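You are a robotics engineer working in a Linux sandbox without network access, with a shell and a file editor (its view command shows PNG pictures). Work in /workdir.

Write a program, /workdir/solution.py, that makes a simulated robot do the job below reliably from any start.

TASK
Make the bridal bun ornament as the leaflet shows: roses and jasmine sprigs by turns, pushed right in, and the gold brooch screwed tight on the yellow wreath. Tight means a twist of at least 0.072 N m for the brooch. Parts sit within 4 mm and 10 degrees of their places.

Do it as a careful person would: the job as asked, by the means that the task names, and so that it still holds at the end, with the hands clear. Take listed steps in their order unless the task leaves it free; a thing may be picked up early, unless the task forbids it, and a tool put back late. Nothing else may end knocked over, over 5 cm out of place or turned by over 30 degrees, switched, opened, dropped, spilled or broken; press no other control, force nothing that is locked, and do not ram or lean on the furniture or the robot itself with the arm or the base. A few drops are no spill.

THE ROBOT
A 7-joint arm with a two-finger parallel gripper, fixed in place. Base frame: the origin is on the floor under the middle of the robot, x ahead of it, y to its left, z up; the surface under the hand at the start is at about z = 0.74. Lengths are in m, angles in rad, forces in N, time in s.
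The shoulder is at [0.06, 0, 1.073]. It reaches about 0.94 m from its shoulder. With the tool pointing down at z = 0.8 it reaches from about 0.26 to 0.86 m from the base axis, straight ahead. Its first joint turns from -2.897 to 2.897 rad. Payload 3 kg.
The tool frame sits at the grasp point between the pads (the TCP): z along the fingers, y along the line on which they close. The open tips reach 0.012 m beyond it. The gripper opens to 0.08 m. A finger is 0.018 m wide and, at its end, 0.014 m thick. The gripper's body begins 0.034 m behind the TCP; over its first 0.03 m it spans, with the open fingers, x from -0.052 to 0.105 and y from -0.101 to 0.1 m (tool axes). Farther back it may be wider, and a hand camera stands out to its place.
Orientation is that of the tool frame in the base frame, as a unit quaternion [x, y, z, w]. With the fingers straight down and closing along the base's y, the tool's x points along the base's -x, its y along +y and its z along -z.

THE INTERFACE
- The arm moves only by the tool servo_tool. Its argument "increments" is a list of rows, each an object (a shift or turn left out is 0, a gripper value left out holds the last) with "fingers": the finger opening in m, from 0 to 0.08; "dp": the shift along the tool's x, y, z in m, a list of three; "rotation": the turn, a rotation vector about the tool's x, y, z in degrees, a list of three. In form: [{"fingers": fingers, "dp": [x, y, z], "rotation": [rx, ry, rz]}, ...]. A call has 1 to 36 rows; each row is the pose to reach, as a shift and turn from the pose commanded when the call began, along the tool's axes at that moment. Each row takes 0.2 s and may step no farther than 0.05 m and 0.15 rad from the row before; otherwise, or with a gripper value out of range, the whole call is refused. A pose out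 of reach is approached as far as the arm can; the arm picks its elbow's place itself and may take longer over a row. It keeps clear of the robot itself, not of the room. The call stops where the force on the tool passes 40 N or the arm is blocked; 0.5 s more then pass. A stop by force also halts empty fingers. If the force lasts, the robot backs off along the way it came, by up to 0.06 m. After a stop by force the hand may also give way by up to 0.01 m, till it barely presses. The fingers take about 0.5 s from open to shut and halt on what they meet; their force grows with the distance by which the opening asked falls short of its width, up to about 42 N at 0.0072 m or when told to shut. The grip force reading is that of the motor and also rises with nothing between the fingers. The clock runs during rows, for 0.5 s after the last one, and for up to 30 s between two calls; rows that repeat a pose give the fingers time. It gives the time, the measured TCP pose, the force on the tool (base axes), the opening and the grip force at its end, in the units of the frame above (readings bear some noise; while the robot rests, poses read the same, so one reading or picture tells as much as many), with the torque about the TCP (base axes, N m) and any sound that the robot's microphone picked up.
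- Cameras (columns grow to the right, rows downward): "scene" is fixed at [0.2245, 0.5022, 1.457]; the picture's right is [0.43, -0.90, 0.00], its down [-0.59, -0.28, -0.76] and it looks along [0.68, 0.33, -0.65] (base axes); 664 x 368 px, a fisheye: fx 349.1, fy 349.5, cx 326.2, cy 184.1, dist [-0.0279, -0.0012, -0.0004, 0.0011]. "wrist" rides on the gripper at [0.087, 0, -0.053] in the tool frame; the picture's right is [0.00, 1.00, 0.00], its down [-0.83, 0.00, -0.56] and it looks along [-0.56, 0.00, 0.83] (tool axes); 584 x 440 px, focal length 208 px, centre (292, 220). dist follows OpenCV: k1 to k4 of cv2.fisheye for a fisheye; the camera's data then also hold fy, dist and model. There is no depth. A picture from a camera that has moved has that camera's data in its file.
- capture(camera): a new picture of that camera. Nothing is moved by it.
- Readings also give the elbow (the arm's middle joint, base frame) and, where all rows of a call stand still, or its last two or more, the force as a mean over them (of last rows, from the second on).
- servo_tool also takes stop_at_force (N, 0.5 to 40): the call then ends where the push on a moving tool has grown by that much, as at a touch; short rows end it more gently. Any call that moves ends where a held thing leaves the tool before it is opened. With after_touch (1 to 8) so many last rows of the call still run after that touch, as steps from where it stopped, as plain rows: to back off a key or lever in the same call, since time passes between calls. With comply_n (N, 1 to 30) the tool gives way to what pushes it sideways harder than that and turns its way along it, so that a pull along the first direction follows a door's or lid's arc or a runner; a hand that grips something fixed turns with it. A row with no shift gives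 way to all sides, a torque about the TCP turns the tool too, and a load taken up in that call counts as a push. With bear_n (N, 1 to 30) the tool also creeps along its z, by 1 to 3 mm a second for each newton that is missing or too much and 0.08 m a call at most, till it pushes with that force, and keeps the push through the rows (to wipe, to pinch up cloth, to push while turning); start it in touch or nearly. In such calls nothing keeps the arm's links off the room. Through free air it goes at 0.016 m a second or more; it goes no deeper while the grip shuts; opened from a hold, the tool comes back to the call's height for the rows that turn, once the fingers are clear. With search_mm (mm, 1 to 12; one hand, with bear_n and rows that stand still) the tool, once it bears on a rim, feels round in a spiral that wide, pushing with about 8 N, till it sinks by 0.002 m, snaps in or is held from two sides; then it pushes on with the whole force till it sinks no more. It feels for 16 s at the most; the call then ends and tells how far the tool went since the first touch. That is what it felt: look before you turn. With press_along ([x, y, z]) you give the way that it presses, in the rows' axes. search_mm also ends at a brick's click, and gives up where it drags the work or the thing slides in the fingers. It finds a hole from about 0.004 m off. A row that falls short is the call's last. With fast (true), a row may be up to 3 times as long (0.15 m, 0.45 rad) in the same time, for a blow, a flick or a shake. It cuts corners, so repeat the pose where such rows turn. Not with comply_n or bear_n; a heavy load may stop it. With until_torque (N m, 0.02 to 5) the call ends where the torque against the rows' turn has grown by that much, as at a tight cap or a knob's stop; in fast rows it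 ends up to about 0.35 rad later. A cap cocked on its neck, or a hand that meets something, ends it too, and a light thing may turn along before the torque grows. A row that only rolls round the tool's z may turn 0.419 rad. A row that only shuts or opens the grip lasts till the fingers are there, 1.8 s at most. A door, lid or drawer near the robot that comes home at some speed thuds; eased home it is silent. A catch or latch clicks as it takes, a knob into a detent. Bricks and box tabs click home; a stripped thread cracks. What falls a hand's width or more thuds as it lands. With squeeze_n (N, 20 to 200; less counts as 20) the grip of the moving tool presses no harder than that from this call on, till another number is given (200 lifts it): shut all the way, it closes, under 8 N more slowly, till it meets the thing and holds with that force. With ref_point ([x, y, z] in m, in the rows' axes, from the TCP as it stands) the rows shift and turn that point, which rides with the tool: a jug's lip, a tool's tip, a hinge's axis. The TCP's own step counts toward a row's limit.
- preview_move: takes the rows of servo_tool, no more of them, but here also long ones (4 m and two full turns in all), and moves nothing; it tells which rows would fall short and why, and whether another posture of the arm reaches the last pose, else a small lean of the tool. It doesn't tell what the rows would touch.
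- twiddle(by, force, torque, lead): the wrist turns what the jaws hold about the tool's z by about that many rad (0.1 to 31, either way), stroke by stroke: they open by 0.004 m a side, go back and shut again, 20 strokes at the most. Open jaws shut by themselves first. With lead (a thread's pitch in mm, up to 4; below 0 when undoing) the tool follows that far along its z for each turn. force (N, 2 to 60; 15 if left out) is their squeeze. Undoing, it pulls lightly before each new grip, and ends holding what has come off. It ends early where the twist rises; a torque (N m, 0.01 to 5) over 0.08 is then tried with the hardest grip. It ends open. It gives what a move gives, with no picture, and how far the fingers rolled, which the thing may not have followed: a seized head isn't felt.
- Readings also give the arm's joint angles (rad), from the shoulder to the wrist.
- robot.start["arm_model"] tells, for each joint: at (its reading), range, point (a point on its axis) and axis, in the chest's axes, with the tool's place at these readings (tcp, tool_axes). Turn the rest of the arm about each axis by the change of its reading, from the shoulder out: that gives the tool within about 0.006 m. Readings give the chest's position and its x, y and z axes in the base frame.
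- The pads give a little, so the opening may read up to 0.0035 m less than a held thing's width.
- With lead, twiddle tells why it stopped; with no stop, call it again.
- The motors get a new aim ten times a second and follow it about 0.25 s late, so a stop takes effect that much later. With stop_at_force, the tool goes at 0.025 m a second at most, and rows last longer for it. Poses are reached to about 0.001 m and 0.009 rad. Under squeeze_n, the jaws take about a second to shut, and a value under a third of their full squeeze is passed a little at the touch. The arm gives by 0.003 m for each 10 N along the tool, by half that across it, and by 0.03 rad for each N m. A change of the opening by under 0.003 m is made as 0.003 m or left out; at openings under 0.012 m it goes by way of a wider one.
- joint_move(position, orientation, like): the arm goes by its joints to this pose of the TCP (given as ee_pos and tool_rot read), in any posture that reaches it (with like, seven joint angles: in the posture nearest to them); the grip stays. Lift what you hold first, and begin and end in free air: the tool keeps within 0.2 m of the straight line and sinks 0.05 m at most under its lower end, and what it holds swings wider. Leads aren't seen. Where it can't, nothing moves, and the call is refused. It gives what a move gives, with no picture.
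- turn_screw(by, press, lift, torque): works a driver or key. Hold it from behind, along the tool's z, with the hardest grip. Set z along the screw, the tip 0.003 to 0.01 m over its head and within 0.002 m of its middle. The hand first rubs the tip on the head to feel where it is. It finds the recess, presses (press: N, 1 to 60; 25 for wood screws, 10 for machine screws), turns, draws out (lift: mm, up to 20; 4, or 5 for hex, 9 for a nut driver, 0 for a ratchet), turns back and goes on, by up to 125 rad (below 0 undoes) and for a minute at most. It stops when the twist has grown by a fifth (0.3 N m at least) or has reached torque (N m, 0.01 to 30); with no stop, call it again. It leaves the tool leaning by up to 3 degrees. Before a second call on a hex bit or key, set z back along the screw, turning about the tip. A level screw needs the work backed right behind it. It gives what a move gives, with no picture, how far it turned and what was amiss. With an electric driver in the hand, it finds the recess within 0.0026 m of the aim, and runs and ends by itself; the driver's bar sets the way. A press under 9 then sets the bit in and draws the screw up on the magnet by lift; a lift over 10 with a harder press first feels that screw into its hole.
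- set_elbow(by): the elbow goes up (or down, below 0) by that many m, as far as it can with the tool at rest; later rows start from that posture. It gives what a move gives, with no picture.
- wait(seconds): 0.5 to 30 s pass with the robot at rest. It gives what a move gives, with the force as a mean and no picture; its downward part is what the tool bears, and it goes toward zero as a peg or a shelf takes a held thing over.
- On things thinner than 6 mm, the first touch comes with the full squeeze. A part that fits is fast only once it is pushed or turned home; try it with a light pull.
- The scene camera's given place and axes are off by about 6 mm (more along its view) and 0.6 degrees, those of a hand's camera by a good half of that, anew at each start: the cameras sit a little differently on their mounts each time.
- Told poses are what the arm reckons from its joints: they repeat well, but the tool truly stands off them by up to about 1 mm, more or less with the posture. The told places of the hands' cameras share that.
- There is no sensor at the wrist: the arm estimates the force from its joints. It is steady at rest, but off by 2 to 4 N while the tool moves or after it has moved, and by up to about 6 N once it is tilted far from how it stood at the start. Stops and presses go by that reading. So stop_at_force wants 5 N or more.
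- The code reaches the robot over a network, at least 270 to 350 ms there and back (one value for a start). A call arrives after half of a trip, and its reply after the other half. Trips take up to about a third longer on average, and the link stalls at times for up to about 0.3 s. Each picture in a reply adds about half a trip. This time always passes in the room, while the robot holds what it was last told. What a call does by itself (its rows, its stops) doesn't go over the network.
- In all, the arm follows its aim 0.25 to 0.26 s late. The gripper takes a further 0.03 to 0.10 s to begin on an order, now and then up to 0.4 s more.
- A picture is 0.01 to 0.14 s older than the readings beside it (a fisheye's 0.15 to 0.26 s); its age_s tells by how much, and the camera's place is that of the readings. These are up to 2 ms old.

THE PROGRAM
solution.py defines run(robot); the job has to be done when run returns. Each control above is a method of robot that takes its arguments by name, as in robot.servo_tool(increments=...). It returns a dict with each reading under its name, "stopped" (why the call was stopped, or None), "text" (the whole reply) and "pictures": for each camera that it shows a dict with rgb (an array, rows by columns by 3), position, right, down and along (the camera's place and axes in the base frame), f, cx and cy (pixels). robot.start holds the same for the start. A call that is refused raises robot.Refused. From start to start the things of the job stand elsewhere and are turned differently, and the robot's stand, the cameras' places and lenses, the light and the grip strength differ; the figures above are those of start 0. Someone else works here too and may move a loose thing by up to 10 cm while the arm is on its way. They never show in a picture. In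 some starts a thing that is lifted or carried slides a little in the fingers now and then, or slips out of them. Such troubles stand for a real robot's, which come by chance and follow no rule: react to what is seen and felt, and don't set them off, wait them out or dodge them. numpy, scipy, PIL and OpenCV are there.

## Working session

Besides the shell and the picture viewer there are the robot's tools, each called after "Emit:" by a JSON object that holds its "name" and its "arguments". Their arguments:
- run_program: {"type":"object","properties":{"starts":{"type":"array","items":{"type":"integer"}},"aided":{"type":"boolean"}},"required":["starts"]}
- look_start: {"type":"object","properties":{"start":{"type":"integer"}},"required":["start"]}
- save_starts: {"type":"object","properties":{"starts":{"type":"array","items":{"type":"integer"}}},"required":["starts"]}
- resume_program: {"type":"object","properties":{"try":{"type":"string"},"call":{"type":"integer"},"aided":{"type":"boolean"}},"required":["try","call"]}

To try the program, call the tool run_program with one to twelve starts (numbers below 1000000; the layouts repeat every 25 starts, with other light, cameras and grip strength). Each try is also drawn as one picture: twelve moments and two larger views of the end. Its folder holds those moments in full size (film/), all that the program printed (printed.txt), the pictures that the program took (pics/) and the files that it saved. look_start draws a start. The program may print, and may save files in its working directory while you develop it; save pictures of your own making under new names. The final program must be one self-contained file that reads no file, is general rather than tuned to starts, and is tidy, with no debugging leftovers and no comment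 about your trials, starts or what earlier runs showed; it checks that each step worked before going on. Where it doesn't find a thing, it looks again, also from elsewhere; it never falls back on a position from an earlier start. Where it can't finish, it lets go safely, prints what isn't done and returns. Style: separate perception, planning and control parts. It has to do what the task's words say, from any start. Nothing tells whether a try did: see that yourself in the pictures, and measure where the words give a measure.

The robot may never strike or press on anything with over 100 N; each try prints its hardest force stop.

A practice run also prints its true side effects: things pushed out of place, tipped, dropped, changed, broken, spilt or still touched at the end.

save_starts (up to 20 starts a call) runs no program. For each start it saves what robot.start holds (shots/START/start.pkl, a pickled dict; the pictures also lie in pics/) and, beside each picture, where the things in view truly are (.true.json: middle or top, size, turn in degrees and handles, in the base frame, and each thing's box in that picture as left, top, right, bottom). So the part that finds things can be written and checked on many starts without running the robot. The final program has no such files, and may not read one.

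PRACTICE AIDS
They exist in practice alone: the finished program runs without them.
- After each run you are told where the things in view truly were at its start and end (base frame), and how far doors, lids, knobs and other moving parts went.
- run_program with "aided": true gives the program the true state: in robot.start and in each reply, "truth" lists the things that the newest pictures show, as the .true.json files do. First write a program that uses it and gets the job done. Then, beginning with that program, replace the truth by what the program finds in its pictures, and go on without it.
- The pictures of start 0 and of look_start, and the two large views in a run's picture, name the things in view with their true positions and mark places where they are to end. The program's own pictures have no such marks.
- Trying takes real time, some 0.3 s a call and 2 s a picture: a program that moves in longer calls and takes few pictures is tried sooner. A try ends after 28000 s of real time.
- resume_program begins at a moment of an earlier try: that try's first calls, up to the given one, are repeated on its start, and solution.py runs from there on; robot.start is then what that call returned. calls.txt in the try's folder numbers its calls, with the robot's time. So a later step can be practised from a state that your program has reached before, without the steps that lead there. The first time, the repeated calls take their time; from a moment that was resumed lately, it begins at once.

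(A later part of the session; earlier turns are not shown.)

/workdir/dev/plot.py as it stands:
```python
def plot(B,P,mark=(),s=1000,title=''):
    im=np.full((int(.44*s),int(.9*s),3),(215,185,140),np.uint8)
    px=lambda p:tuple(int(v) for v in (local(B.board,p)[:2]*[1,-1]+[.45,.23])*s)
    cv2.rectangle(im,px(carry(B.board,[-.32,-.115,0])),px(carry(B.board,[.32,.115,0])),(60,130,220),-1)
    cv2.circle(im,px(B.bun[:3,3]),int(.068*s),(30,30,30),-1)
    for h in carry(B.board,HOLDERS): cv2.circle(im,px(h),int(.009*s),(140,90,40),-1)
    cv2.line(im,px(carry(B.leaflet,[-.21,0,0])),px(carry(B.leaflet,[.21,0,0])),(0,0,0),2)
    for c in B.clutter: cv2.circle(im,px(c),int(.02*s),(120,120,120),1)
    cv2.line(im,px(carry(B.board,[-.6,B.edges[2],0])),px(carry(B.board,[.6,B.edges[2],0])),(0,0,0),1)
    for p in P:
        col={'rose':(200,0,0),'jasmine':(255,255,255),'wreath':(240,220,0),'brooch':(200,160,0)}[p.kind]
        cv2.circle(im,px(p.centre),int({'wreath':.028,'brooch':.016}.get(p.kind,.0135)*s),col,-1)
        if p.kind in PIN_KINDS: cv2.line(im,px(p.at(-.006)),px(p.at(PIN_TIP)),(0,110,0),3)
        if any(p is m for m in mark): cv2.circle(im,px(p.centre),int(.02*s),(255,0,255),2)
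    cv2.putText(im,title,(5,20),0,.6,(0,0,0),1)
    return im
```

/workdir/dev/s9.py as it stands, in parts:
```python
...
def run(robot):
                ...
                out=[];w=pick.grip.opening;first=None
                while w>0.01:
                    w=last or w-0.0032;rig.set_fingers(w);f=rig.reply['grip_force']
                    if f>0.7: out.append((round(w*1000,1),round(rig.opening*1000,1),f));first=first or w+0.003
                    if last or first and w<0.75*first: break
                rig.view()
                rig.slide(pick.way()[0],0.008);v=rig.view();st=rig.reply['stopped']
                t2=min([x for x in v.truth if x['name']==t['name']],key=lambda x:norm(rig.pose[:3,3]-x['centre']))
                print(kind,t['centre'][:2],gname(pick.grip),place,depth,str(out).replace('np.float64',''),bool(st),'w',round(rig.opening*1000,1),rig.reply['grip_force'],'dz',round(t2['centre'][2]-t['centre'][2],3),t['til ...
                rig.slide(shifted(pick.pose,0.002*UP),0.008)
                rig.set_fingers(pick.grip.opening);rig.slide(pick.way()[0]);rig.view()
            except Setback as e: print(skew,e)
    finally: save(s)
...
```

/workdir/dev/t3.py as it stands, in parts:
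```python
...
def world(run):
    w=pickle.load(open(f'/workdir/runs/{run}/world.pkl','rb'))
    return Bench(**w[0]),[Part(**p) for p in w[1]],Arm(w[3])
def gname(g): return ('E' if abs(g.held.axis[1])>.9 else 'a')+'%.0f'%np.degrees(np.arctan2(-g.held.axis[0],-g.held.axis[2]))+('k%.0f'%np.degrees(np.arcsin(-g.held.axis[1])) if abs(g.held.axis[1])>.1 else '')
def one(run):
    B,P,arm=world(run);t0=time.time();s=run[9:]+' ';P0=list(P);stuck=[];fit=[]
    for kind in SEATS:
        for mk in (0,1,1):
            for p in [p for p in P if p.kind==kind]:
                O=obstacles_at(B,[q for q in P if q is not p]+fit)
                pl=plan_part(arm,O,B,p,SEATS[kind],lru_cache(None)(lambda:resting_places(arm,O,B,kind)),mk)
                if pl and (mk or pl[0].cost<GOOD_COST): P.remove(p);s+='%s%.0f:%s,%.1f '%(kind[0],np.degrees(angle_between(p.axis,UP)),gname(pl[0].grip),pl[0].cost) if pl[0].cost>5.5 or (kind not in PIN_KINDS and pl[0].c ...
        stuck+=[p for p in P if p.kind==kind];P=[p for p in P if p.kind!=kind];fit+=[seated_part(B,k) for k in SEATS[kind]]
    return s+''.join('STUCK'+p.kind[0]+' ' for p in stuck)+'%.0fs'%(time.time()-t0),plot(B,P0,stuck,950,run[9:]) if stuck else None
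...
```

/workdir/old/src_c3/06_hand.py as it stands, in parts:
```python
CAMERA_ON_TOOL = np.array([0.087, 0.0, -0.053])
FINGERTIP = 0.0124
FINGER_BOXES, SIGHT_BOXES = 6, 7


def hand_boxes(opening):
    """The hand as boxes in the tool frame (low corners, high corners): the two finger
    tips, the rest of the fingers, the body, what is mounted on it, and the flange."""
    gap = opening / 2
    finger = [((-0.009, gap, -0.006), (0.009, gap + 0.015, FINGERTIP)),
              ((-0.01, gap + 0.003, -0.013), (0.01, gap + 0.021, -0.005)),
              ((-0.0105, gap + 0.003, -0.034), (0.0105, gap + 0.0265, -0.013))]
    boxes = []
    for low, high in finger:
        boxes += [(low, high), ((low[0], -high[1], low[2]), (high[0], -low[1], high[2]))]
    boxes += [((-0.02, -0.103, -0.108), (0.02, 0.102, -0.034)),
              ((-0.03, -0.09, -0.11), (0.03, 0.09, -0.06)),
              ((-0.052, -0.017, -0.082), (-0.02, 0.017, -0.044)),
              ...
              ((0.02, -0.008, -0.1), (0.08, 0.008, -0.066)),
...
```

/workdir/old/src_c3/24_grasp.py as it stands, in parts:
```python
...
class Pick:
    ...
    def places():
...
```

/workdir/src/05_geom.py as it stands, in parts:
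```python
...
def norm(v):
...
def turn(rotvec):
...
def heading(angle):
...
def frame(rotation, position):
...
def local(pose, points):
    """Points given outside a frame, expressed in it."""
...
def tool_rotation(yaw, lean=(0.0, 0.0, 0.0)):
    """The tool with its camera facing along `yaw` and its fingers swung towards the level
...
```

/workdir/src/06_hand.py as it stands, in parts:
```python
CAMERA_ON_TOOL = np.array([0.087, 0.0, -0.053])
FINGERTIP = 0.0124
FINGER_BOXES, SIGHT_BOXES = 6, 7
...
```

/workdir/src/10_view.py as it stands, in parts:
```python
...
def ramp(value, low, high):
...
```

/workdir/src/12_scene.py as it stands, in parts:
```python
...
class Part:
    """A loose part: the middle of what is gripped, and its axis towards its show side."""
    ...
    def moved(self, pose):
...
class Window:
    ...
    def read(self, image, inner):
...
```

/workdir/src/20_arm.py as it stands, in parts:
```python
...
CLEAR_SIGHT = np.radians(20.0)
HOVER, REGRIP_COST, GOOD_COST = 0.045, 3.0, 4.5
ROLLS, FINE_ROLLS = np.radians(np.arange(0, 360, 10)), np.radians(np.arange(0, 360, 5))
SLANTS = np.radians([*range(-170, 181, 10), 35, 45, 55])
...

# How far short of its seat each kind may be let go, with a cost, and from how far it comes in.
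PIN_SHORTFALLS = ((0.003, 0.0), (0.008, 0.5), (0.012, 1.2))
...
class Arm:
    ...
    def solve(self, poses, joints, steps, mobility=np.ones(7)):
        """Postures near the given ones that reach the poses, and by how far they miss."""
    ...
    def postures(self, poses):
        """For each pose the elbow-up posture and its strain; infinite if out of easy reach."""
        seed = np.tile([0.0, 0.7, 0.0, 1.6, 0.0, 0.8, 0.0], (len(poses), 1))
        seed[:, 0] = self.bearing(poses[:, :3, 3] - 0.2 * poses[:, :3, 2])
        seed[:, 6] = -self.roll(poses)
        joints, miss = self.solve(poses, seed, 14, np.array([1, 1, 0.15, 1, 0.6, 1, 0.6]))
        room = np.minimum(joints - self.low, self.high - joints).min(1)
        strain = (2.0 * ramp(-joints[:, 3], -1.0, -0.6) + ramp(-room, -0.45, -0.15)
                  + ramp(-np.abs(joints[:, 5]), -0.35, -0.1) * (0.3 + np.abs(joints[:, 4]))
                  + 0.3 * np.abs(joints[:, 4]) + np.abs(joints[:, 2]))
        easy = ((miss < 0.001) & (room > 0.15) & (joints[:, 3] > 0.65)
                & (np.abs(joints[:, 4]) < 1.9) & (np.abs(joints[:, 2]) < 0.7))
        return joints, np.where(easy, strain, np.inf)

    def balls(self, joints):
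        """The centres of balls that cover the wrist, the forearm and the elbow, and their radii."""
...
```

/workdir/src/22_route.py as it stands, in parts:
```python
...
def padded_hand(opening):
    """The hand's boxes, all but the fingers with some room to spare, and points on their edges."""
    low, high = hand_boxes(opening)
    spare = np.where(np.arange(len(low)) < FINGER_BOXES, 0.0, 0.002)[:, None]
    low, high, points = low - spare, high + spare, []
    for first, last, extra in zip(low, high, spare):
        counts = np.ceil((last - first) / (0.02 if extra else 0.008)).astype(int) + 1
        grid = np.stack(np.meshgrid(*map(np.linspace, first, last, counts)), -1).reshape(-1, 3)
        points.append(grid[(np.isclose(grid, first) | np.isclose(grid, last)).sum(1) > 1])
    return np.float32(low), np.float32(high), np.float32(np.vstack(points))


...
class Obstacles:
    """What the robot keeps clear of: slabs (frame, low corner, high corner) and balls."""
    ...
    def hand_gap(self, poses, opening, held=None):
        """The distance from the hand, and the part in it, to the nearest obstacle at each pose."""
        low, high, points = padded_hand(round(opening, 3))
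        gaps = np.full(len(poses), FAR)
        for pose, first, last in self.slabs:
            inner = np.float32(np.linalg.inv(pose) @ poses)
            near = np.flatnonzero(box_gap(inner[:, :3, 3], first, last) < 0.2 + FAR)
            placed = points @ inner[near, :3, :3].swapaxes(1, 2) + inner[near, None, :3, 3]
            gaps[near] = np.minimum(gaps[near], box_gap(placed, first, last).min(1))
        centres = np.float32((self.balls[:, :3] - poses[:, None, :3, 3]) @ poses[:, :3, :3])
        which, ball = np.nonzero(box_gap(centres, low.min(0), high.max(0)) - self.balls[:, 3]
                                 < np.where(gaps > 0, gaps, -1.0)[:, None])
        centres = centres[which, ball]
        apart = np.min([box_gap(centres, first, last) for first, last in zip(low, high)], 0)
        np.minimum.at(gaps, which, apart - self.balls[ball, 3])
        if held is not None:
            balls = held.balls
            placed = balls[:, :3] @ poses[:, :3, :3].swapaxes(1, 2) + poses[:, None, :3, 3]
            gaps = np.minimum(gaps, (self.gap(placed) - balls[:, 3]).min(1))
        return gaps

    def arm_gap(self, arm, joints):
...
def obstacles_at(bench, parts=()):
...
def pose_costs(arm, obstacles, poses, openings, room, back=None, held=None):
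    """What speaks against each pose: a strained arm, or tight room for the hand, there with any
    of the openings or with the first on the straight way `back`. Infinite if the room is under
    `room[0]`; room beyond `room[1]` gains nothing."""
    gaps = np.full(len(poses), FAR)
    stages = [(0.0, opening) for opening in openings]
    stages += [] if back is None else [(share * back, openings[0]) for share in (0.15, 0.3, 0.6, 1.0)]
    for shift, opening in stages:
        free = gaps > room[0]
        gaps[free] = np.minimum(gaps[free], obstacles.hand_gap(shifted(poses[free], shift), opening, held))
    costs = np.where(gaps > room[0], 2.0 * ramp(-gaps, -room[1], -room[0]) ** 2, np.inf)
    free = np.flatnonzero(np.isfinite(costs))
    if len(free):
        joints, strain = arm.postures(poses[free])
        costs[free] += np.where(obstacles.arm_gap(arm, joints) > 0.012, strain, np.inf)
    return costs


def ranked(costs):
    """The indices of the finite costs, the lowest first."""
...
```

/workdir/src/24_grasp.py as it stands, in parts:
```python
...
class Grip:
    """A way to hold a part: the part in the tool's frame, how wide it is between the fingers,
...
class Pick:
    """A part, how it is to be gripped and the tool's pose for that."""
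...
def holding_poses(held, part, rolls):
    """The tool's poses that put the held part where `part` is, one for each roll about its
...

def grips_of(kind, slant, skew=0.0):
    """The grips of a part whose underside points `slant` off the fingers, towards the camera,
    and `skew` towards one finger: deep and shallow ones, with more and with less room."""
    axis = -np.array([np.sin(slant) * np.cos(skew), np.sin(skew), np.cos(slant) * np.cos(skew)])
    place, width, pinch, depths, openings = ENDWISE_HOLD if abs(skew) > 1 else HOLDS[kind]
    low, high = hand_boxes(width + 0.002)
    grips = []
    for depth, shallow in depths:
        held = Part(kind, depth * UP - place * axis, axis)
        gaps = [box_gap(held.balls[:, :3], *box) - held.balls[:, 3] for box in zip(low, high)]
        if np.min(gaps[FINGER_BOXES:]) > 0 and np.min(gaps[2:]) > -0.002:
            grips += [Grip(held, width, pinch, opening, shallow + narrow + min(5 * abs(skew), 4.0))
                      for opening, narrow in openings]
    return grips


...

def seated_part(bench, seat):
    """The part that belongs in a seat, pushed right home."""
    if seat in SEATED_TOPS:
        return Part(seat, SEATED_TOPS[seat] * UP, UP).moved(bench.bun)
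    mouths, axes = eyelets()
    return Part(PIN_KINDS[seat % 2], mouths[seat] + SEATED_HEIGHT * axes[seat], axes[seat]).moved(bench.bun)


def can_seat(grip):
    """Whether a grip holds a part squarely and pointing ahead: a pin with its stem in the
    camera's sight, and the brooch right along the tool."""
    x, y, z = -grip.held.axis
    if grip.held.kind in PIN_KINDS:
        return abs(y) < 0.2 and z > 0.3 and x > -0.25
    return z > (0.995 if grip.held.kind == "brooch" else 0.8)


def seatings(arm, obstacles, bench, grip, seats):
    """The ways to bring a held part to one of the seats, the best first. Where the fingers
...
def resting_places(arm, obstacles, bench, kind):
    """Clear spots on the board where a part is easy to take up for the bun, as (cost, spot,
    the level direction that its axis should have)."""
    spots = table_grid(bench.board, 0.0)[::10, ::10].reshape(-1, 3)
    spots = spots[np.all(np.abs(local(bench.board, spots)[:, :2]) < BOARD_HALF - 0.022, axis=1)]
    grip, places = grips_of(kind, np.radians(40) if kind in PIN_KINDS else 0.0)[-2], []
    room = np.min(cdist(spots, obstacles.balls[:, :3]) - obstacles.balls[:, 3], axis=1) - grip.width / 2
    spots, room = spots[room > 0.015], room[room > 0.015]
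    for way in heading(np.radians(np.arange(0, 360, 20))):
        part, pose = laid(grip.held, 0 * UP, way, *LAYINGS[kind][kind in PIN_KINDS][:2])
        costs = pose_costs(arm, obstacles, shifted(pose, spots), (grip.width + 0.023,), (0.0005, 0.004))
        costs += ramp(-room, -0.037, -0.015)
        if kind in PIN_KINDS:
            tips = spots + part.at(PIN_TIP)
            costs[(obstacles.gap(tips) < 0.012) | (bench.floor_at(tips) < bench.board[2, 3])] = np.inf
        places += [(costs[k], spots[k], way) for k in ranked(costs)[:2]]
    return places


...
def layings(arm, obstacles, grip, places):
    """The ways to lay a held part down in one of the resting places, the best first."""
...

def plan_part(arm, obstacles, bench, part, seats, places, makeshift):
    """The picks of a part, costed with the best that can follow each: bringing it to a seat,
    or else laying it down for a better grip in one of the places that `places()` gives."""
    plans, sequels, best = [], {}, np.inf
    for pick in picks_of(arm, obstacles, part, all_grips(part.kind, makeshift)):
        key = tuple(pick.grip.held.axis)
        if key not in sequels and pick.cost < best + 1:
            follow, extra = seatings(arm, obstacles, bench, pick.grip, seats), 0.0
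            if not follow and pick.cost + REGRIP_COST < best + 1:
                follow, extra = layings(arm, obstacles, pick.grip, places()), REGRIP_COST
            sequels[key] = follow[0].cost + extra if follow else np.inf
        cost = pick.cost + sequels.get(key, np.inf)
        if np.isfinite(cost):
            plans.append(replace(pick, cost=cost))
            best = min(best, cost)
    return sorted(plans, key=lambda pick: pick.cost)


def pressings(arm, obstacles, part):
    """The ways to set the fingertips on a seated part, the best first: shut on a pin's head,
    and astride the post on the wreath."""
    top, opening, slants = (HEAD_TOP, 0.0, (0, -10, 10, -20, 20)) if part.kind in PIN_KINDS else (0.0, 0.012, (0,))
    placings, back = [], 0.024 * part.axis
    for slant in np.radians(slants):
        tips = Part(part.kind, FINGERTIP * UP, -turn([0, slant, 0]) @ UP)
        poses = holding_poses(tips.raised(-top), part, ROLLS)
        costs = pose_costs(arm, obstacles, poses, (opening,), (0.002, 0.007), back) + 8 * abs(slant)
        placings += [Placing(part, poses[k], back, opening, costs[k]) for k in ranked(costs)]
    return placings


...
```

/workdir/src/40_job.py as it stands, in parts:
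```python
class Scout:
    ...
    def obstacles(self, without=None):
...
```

```bash
cd /workdir; cat > dev/t8.py <<'E'
exec(open('/workdir/dev/t3.py').read().split("def one")[0])
A={int(r.split('start')[1]):r for r in open('/workdir/dev/all.txt').read().split()}
far=[(np.eye(4),(-9,-9,-9),(9,9,0))]
for n,xy in [(3,(-.16,.138)),(11,(-.02,.135)),(14,(-.238,.137)),(16,(.027,.146)),(20,(-.027,.18)),(21,(-.2,.158)),(21,(-.18,.17))]:
    B,P,arm=world(A[n]);p=min(P,key=lambda p:norm(local(B.board,p.centre)[:2]-xy))
    fit=[seated_part(B,k) for k in SEATS['rose']] if p.kind=='jasmine' else []
    O=obstacles_at(B,[q for q in P if q is not p and (p.kind=='rose' or q.kind!='rose')]+fit)
    print(n,p.kind,np.round(local(B.leaflet,p.centre)*1000),np.round(p.axis@B.board[:3,:3],2))
    G=np.array(list(product(range(0,360,6),range(-40,61,5),range(-20,21,5))));Rr=np.radians(G)
    by=np.arctan2(B.board[1,0],B.board[0,0])
    R=tool_rotation(Rr[:,0]+by,Rr[:,1:2]*heading(Rr[:,0]+by)+Rr[:,2:]*heading(Rr[:,0]+by+np.pi/2))
    for depth,op in ((0.0105,0.032),(0.014,0.032),(0.02,0.0)):
        ps=frame(R,p.centre-depth*R[:,:,2])
        gs=np.array([Obstacles([s]).hand_gap(ps,op) for s in O.slabs[:3]]+[Obstacles(far,O.balls).hand_gap(ps,op)]).T
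        k=np.flatnonzero(gs.min(1)>-0.008);ps=ps[k];gs=gs[k]
        J,st=arm.postures(ps);miss=arm.solve(ps,J,0)[1];room=np.minimum(J-arm.low,arm.high-J).min(1);ag=O.arm_gap(arm,J)
        ok=(miss<.001)&(room>.08)&(J[:,3]>.3)&(ag>0)
        for i in np.argsort(-np.where(ok,gs.min(1),-1))[:2]: print('  ',depth,G[k[i]],'tab/brd/leaf/balls',np.round(gs[i]*1000,1),'J',np.round(J[i],1),'ag',round(ag[i]*1000),'easy',np.isfinite(st[i]),'skew',round(np.degrees(np.arcsin(p.axis@ps[i,:3,1]))))
print(arm.low,arm.high)
E
OMP_NUM_THREADS=1 python dev/t8.py 2>&1 | sed 's/np.float64//'
```

```text
3 rose [-189.  -27.   13.] [-0.78 -0.62 -0.02]
   0.0105 [258 -30 -10] tab/brd/leaf/balls [1.6 2.9 8.9 1. ] J [ 1.3  1.5 -0.1  0.6 -0.2  0.5 -2.3] ag 36 easy False skew -41
   0.0105 [264 -30  -5] tab/brd/leaf/balls [4.1 6.9 4.5 0.8] J [ 1.3  1.6 -0.1  0.5 -0.2  0.6 -2.4] ag 43 easy False skew -46
   0.014 [258 -30 -10] tab/brd/leaf/balls [ 4.6  4.1 11.7  4.5] J [ 1.3  1.4 -0.1  0.7 -0.2  0.5 -2.3] ag 39 easy True skew -41
   0.014 [84 25 10] tab/brd/leaf/balls [ 5.3  7.7 16.5  3.1] J [ 1.3  1.5 -0.   0.5 -0.1  0.7  0.6] ag 33 easy False skew 47
   0.02 [78 20 15] tab/brd/leaf/balls [12.9  9.1 22.6 10.7] J [ 1.2  1.5 -0.   0.6 -0.   0.7  0.7] ag 33 easy False skew 40
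   0.02 [264 -30  -5] tab/brd/leaf/balls [13.6  9.6 11.8  7.1] J [ 1.3  1.4 -0.1  0.7 -0.2  0.5 -2.3] ag 52 easy True skew -46
11 rose [  4. -26.  13.] [ 0.76  0.65 -0.03]
   0.0105 [258 -35  20] tab/brd/leaf/balls [-3.5  0.9 -1.3 -3.9] J [ 1.4  1.1 -0.3  1.4 -0.8  0.5 -1.9] ag 39 easy True skew 29
   0.0105 [252 -35  15] tab/brd/leaf/balls [-1.2  2.6 -2.5 -5.3] J [ 1.3  1.  -0.3  1.4 -0.7  0.5 -1.8] ag 41 easy True skew 26
   0.014 [252 -35  15] tab/brd/leaf/balls [ 1.5  4.1 -0.  -3.6] J [ 1.3  1.  -0.3  1.4 -0.7  0.5 -1.8] ag 44 easy True skew 26
   0.014 [258 -35  20] tab/brd/leaf/balls [-0.9  2.1  1.2 -3.9] J [ 1.4  1.  -0.3  1.4 -0.8  0.5 -1.9] ag 43 easy True skew 29
   0.02 [252 -35  15] tab/brd/leaf/balls [10.1  6.4  4.2 -0.4] J [ 1.3  1.  -0.3  1.4 -0.7  0.5 -1.8] ag 50 easy True skew 26
   0.02 [66  0 15] tab/brd/leaf/balls [16.4  6.5 -0.4 -0. ] J [0.9 1.  0.1 1.3 0.2 0.7 0.4] ag 60 easy True skew -25
14 rose [-206.  -45.   10.] [ 0.  0. -1.]
   0.0105 [300 -30  -5] tab/brd/leaf/balls [1.3 7.  0.2 1.6] J [ 1.3  1.4  0.   0.7  0.1  0.5 -3.2] ag 24 easy True skew 5
   0.0105 [294 -30  -5] tab/brd/leaf/balls [ 1.3  8.7  9.3 -0.2] J [ 1.3  1.4  0.   0.7  0.   0.5 -3.1] ag 31 easy True skew 5
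   0.014 [294 -30  -5] tab/brd/leaf/balls [ 4.4  8.6 11.7  3.3] J [ 1.3  1.4  0.   0.8  0.   0.4 -3.1] ag 33 easy True skew 5
   0.014 [300 -30   0] tab/brd/leaf/balls [6.9 6.2 9.4 2.9] J [ 1.3  1.4 -0.   0.7 -0.   0.5 -3.1] ag 39 easy True skew 0
   0.02 [294 -25   0] tab/brd/leaf/balls [13.1 14.6 15.3 11.6] J [ 1.3  1.5 -0.   0.5 -0.1  0.7 -3. ] ag 69 easy False skew 0
   0.02 [294 -25  -5] tab/brd/leaf/balls [11.9 15.3 10.8 12.9] J [ 1.3  1.5  0.   0.6  0.   0.6 -3.1] ag 54 easy False skew 5
16 rose [ 47. -28.  13.] [0.59 0.75 0.29]
   0.0105 [234 -20 -15] tab/brd/leaf/balls [ 0.4  2.3 -1.1 -0.3] J [ 0.8  0.9 -0.   1.6 -0.   0.1 -2.4] ag 37 easy True skew 0
   0.0105 [252 -25 -15] tab/brd/leaf/balls [-0.1  2.9 -1.3 -1. ] J [ 0.7  1.   0.1  1.7  0.2  0.  -3. ] ag 32 easy True skew 17
   0.014 [228 -15 -20] tab/brd/leaf/balls [1.7 1.6 1.3 2.4] J [ 0.8  0.9  0.1  1.6  0.1  0.1 -2.5] ag 41 easy True skew -7
   0.014 [114  25   0] tab/brd/leaf/balls [10.7  9.7  0.9 -0.1] J [ 0.7  0.9  0.2  1.6  0.3  0.2 -0.7] ag 46 easy True skew -58
   0.02 [228 -15 -20] tab/brd/leaf/balls [12.6  7.4  5.5  2.4] J [ 0.8  0.9  0.1  1.7  0.1  0.1 -2.5] ag 47 easy True skew -7
   0.02 [114  30   5] tab/brd/leaf/balls [13.9  7.   2.   1.8] J [ 0.6  0.9  0.3  1.6  0.5  0.2 -0.9] ag 53 easy True skew -56
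20 rose [  1. -12.  13.] [-0.11  0.74 -0.67]
   0.0105 [276 -35  10] tab/brd/leaf/balls [ 0.8  8.9  2.4 15.6] J [ 1.1  1.2 -0.2  1.1 -0.3  0.2 -2.7] ag 3 easy True skew -10
   0.0105 [270 -35   5] tab/brd/leaf/balls [ 3.3 10.9  0.2 15. ] J [ 1.1  1.2 -0.2  1.1 -0.3  0.2 -2.6] ag 3 easy True skew -10
   0.014 [264 -35  -5] tab/brd/leaf/balls [ 6.2 13.7  4.2 11.8] J [ 1.   1.2 -0.1  1.2 -0.1  0.2 -2.7] ag 0 easy True skew -6
   0.014 [276 -35   5] tab/brd/leaf/balls [ 6.2 13.7  4.2 14.7] J [ 1.   1.2 -0.1  1.2 -0.2  0.2 -2.8] ag 2 easy True skew -6
   0.02 [258 -40   5] tab/brd/leaf/balls [11.4 11.6 11.2 11.7] J [ 1.2  1.2 -0.3  1.1 -0.5  0.3 -2.1] ag 5 easy True skew -19
   0.02 [288 -35  10] tab/brd/leaf/balls [11.1 12.7 11.8 11.4] J [ 1.   1.2 -0.1  1.2 -0.1  0.1 -3.1] ag 4 easy True skew -1
21 jasmine [-231.  -25.   15.] [0.98 0.11 0.14]
   0.0105 [216 -35  -5] tab/brd/leaf/balls [5.6 7.1 5.8 6. ] J [ 1.4  1.4 -0.2  0.6 -0.5  1.  -1.4] ag 64 easy False skew 30
   0.0105 [222 -35  -5] tab/brd/leaf/balls [5.6 7.6 7.9 5.3] J [ 1.4  1.3 -0.2  0.8 -0.5  0.9 -1.4] ag 64 easy True skew 36
   0.014 [216 -35  -5] tab/brd/leaf/balls [8.5 9.6 8.5 6.7] J [ 1.4  1.4 -0.2  0.6 -0.5  1.  -1.4] ag 67 easy False skew 30
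   0.014 [216 -30 -10] tab/brd/leaf/balls [6.6 8.  9.  6.6] J [ 1.3  1.3 -0.2  0.9 -0.5  0.8 -1.4] ag 70 easy True skew 30
   0.02 [216 -35  -5] tab/brd/leaf/balls [14.7 19.3 17.4  6. ] J [ 1.4  1.4 -0.2  0.7 -0.5  1.  -1.4] ag 73 easy True skew 30
   0.02 [222 -40  -5] tab/brd/leaf/balls [13.7 13.9 19.1  5.8] J [ 1.4  1.3 -0.2  0.9 -0.6  0.9 -1.3] ag 63 easy True skew 36
21 jasmine [-210.  -12.   11.] [ 0.23  0.63 -0.74]
   0.0105 [66 15 15] tab/brd/leaf/balls [-0.9  6.2 -2.5 -2.3] J [1.1 1.2 0.  1.1 0.  0.5 0.8] ag 30 easy True skew -10
   0.0105 [66 10 20] tab/brd/leaf/balls [-2.8 -1.1 -2.5 -1.7] J [1.1 1.2 0.1 1.1 0.2 0.5 0.6] ag 17 easy True skew -13
   0.014 [66 10 20] tab/brd/leaf/balls [ 0.5  2.1 -1.7 -1.7] J [1.1 1.2 0.1 1.1 0.2 0.5 0.6] ag 20 easy True skew -13
   0.014 [66 15 20] tab/brd/leaf/balls [-0.2 -0.3 -0.7 -2.1] J [1.1 1.2 0.  1.2 0.1 0.4 0.7] ag 15 easy True skew -14
   0.02 [54 10 20] tab/brd/leaf/balls [11.5  7.7  4.7  1.9] J [1.1 1.2 0.  1.1 0.1 0.5 0.9] ag 30 easy True skew -6
   0.02 [48 10 15] tab/brd/leaf/balls [12.9 17.7  1.6  2.2] J [ 1.2  1.2 -0.   1.  -0.   0.6  1.1] ag 54 easy True skew 2
[-2.8623 -1.7279 -2.8623  0.1047 -2.8623 -0.576  -3.6477] [2.8623 1.7279 2.8623 3.0369 2.8623 3.1241 2.0769]
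```

```bash
cd /workdir; python - <<'E'
def sub(f,a,b,n=1):
    s=open(f).read();assert a in s,(f,a);open(f,'w').write(s.replace(a,b,n))
def cut(f,a,b,new):
    s=open(f).read();i=s.index(a);j=s.index(b,i);open(f,'w').write(s[:i]+new+s[j:])
f='src/20_arm.py'
cut(f,'SKEWS =','# How far short','''
# How each kind is held: its width, the opening that holds it without harm, then its depths
# between the fingers and the fingers' openings beforehand, each with a cost.
PIN_HOLD = (0.027, 0.0205, ((0.004, 0.0), (0.0065, 0.25), (0.009, 1.2)), ((0.037, 0.0), (0.032, 0.5)))
HOLDS = {"rose": PIN_HOLD, "jasmine": PIN_HOLD,
         "wreath": (0.057, 0.047, ((0.003, 0.0),), ((0.07, 0.0), (0.063, 0.5))),
         "brooch": (0.0315, 0.028, ((0.002, 0.0),), ((0.045, 0.0), (0.038, 0.5)))}

# The bounds of a makeshift grip: the tool's yaw, its pitch and its cant, and where the pin's head
# lies across and along the fingers.
MAKESHIFT_BOUNDS = np.array([(-4.0, -0.8, -0.38, -0.005, 0.004), (4.0, 1.0, 0.38, 0.005, 0.017)])

# How each kind may be laid down: how far its axis rises, its height over the board and a cost.
PIN_LAYINGS = tuple((np.radians(rise), height, cost) for rise, height, cost in (
    (0, 0.015, 0.1), (15, 0.0155, 0.0), (-10, 0.0155, 0.3), (-20, 0.0155, 1.5), (30, 0.023, 1.0),
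    (50, 0.034, 3.0), (-48, 0.015, 4.0), (-90, 0.012, 6.0)))
LAYINGS = {"rose": PIN_LAYINGS, "jasmine": PIN_LAYINGS,
           "wreath": ((np.pi / 2, 0.014, 0.0),), "brooch": ((np.pi / 2, 0.021, 0.0),)}

''')
sub(f,'joints[:, 3] > 0.65','joints[:, 3] > 0.62')
f='src/22_route.py'
sub(f,'np.where(gaps > 0, gaps, -1.0)','np.where(gaps > -0.008, gaps, -1.0)')
sub(f,'''        costs[free] += np.where(obstacles.arm_gap(arm, joints) > 0.012, strain, np.inf)
''','''        clear = obstacles.arm_gap(arm, joints)
        costs[free] += np.where(clear > 0.009, strain + ramp(-clear, -0.02, -0.009), np.inf)
''')
sub(f,'FINGER_BOXES, 0.0, 0.002)','FINGER_BOXES, 0.0, 0.001)')
f='src/24_grasp.py'
cut(f,'def grips_of','def seated_part','''def grips_of(kind, slant):
    """The square grips of a part whose underside points `slant` off the fingers, towards the
    camera: deep and shallow ones, with more and with less room."""
    width, pinch, depths, openings = HOLDS[kind]
    grips = []
    for depth, shallow in depths:
        held = Part(kind, depth * UP, -turn([0.0, slant, 0.0]) @ UP)
        if np.min(held.balls[:, 2] - held.balls[:, 3]) > PALM:
            grips += [Grip(held, width, pinch, opening, shallow + narrow) for opening, narrow in openings]
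    return grips


def square_picks(arm, obstacles, part):
    """The square picks of a part that there is room and reach for."""
    slants = SLANTS if part.kind in PIN_KINDS else SLANTS[np.abs(SLANTS) < 0.6]
    grips, picks = [grip for slant in slants for grip in grips_of(part.kind, slant)], []
    for opening in {grip.opening for grip in grips}:
        tries = []
        for grip in (grip for grip in grips if grip.opening == opening):
            poses = holding_poses(grip.held, part, FINE_ROLLS)
            tries += [(grip, pose) for pose in poses[(poses[:, 2, 2] < -0.5) & (np.abs(poses[:, 2, 1]) < 0.36)]]
        if tries:
            poses = np.array([pose for _, pose in tries])
            costs = pose_costs(arm, obstacles, poses, (opening, grips[0].pinch), PICK_ROOM, HOVER * UP)
            costs += 4 * np.abs(poses[:, 2, 1]) + [grip.cost for grip, _ in tries]
            picks += [Pick(part, *tries[k], costs[k]) for k in ranked(costs)]
    return picks


def makeshift_poses(pin, tries):
    """The tool's poses for makeshift grips of a pin's head, and what speaks against each. A
    fingertip may push the stalk aside a little."""
    yaw, pitch, cant, offset, depth = tries.T
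    rotations = tool_rotation(yaw, pitch[:, None] * heading(yaw) + cant[:, None] * heading(yaw + np.pi / 2))
    skew = rotations[:, :, 1] @ pin.axis
    heads = np.column_stack([offset, -(HEAD_TOP + CALYX_FOOT) / 2 * skew ** 3, depth])
    poses = frame(rotations, pin.centre - (rotations @ heads[..., None])[..., 0])
    aside = -Obstacles([], pin.balls[-5:]).hand_gap(poses, 0.034)
    costs = (np.interp(depth, (0.0065, 0.009, 0.013, 0.017), (0.2, 1.2, 3.0, 7.0)) + 200 * np.abs(offset)
             + 4 * np.abs(cant) + np.minimum(6 * np.abs(skew), 3.0) + 400 * np.maximum(aside, 0))
    return poses, np.where(aside < 0.004, costs, np.inf)


def makeshift_picks(arm, obstacles, pin):
    """Picks of a pin's head from any side, by a search that homes in on what room there is."""
    width, pinch, _, openings = HOLDS[pin.kind]
    chance = np.random.default_rng(0)
    tries = chance.uniform(*MAKESHIFT_BOUNDS, (6000, 5))
    for least, spread in ((-0.008, 0.05), (-0.004, 0.03), (-0.002, 0.02), (-0.0005, 0.01)):
        poses, doubts = makeshift_poses(pin, tries)
        costs = pose_costs(arm, obstacles, poses, (openings[-1][0], pinch), (least, 0.004), HOVER * UP)
        kept = tries[ranked(costs + 0.15 * doubts)[:250]]
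        if not len(kept):
            return []
        young = chance.choice(kept, 1000) + chance.normal(0, spread, (1000, 5)) * [3, 2, 1.5, 0.04, 0.04]
        tries = np.vstack([kept, np.clip(young, *MAKESHIFT_BOUNDS)])
    poses, doubts = makeshift_poses(pin, tries)
    picks = []
    for opening, narrow in openings:
        costs = pose_costs(arm, obstacles, poses, (opening, pinch), PICK_ROOM, HOVER * UP) + doubts + narrow
        picks += [Pick(pin, Grip(pin.moved(np.linalg.inv(poses[k])), width, pinch, opening, doubts[k]),
                       poses[k], costs[k]) for k in ranked(costs)[:40]]
    return picks


''')
cut(f,'def plan_part','def pressings','''def with_sequels(arm, obstacles, bench, picks, seats, places):
    """The picks, the best first, costed with the best that can follow each: bringing the part
    to a seat, or else laying it down for a better grip in one of the places."""
    plans, sequels, best = [], {}, np.inf
    for pick in sorted(picks, key=lambda pick: pick.cost):
        key = (can_seat(pick.grip), *np.round(pick.grip.held.axis / 0.05))
        if key not in sequels and pick.cost < best + 1:
            follow, extra = seatings(arm, obstacles, bench, pick.grip, seats), 0.0
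            if not follow and pick.cost + REGRIP_COST < best + 1:
                follow, extra = layings(arm, obstacles, pick.grip, places), REGRIP_COST
            sequels[key] = follow[0].cost + extra if follow else np.inf
        cost = pick.cost + sequels.get(key, np.inf)
        if np.isfinite(cost):
            plans.append(replace(pick, cost=cost))
            best = min(best, cost)
    return sorted(plans, key=lambda pick: pick.cost)


''')
sub(f,'LAYINGS[kind][kind in PIN_KINDS][:2]','LAYINGS[kind][0][:2]')
sub(f,'return abs(y) < 0.2 and z > 0.3 and x > -0.25','return abs(y) < 0.2 and z > 0.3 and x > -0.25 and grip.held.centre[2] < 0.011')
sub('src/20_arm.py','HOVER, REGRIP_COST, GOOD_COST = 0.045, 3.0, 4.5','HOVER, PICK_ROOM, REGRIP_COST, GOOD_COST = 0.045, (0.0005, 0.004), 3.0, 5.5')
sub('src/06_hand.py','FINGERTIP = 0.0124','FINGERTIP, PALM = 0.0124, -0.034')
sub('dev/t3.py','pl=plan_part(arm,O,B,p,SEATS[kind],lru_cache(None)(lambda:resting_places(arm,O,B,kind)),mk)','pl=with_sequels(arm,O,B,square_picks(arm,O,p)+(makeshift_picks(arm,O,p) if mk and kind in PIN_KINDS else []),SEATS[kind],places)')
sub('dev/t3.py','        for mk in','        places=resting_places(arm,obstacles_at(B,P+fit),B,kind)\n        for mk in')
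sub('dev/t3.py',"if abs(g.held.axis[1])>.1 else '')","if abs(g.held.axis[1])>.1 else '')+('d%.0f'%(g.held.centre[2]*1000) if g.held.centre[2]>.0095 else '')")
sub('dev/t3.py',"pl[0].cost>5.5","pl[0].cost>8.5")
E
time OMP_NUM_THREADS=1 python dev/t3.py $(cat dev/all.txt)
```

```text
0 . . . o o . o o o o w0:a-0,3.3 . 40s
1 . . o o r180:a-169,8.6 o j176:a-170,9.6 o o o w0:a-0,3.2 . 54s
2 . . o o o o o j179:a-170,9.0 o w0:a-10,3.7 . 29s
3 . o o . r91:a68k42d13,12.4 . . . . o w0:a-10,4.3 . 27s
4 . . o . o o . o . o w0:a-0,3.3 . 17s
5 o o o o o o . o o o w0:a-0,3.3 . 29s
6 . . . . r139:a-140,14.3 . o o o o w0:a-0,3.3 . 40s
7 . r73:E46k67d12,9.9 r122:a-132k8d11,9.0 o o . o o o o w0:a-0,3.3 . 51s
8 . o o o o o o . o j70:a-39d11,8.8 w0:a-10,3.7 . 37s
9 . . o o o . o o o o w0:a-0,3.3 . 31s
10 o o o o o o o . o o w0:a-0,3.3 . 46s
11 . o . . r92:a-134k-27d13,14.6 . . . o o w0:a-0,3.3 . 36s
12 o o . . o o o o o o w0:a-0,3.3 . 37s
13 . . o . o o . o o o w0:a-0,3.3 . 36s
14 . o o r180:a148d15,12.9 r179:a170,9.3 o j179:a-170,9.0 o o o w0:a-0,3.4 . 40s
15 . o o r179:a-169,8.7 o . . o j53:a3k39,9.0 o w0:a-10,3.7 . 43s
16 . r91:E-82k64,8.6 o o r73:a-95d10,8.6 o . . o o w0:a-0,3.3 . 40s
17 . . o r180:a130,9.7 r180:a-160,10.4 . o o o o w0:a-10,3.8 . 52s
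18 . o o o o . . o o o w0:a-0,3.3 . 46s
19 . o . o r139:a-154k-30,11.1 . . o o o w0:a-0,3.5 . 32s
20 o o . o r132:a157k-12d13,15.2 . o o o o w0:a-0,3.3 . 28s
21 . o o o o j179:a-170,9.0 j82:a-85k-14d11,10.1 o j138:a159k13d10,12.3 o w0:a-0,3.3 . 41s
22 o o . r89:a-75k49,8.7 o . . o o o w0:a-10,3.7 . 39s
23 . o . . o o . o . o w0:a-0,3.4 . 13s
24 o o o r180:a140,9.6 o o o o j138:a-140,8.6 o w0:a-0,3.3 . 40s
real	7m59.626s
user	14m42.669s
sys	0m29.849s
```

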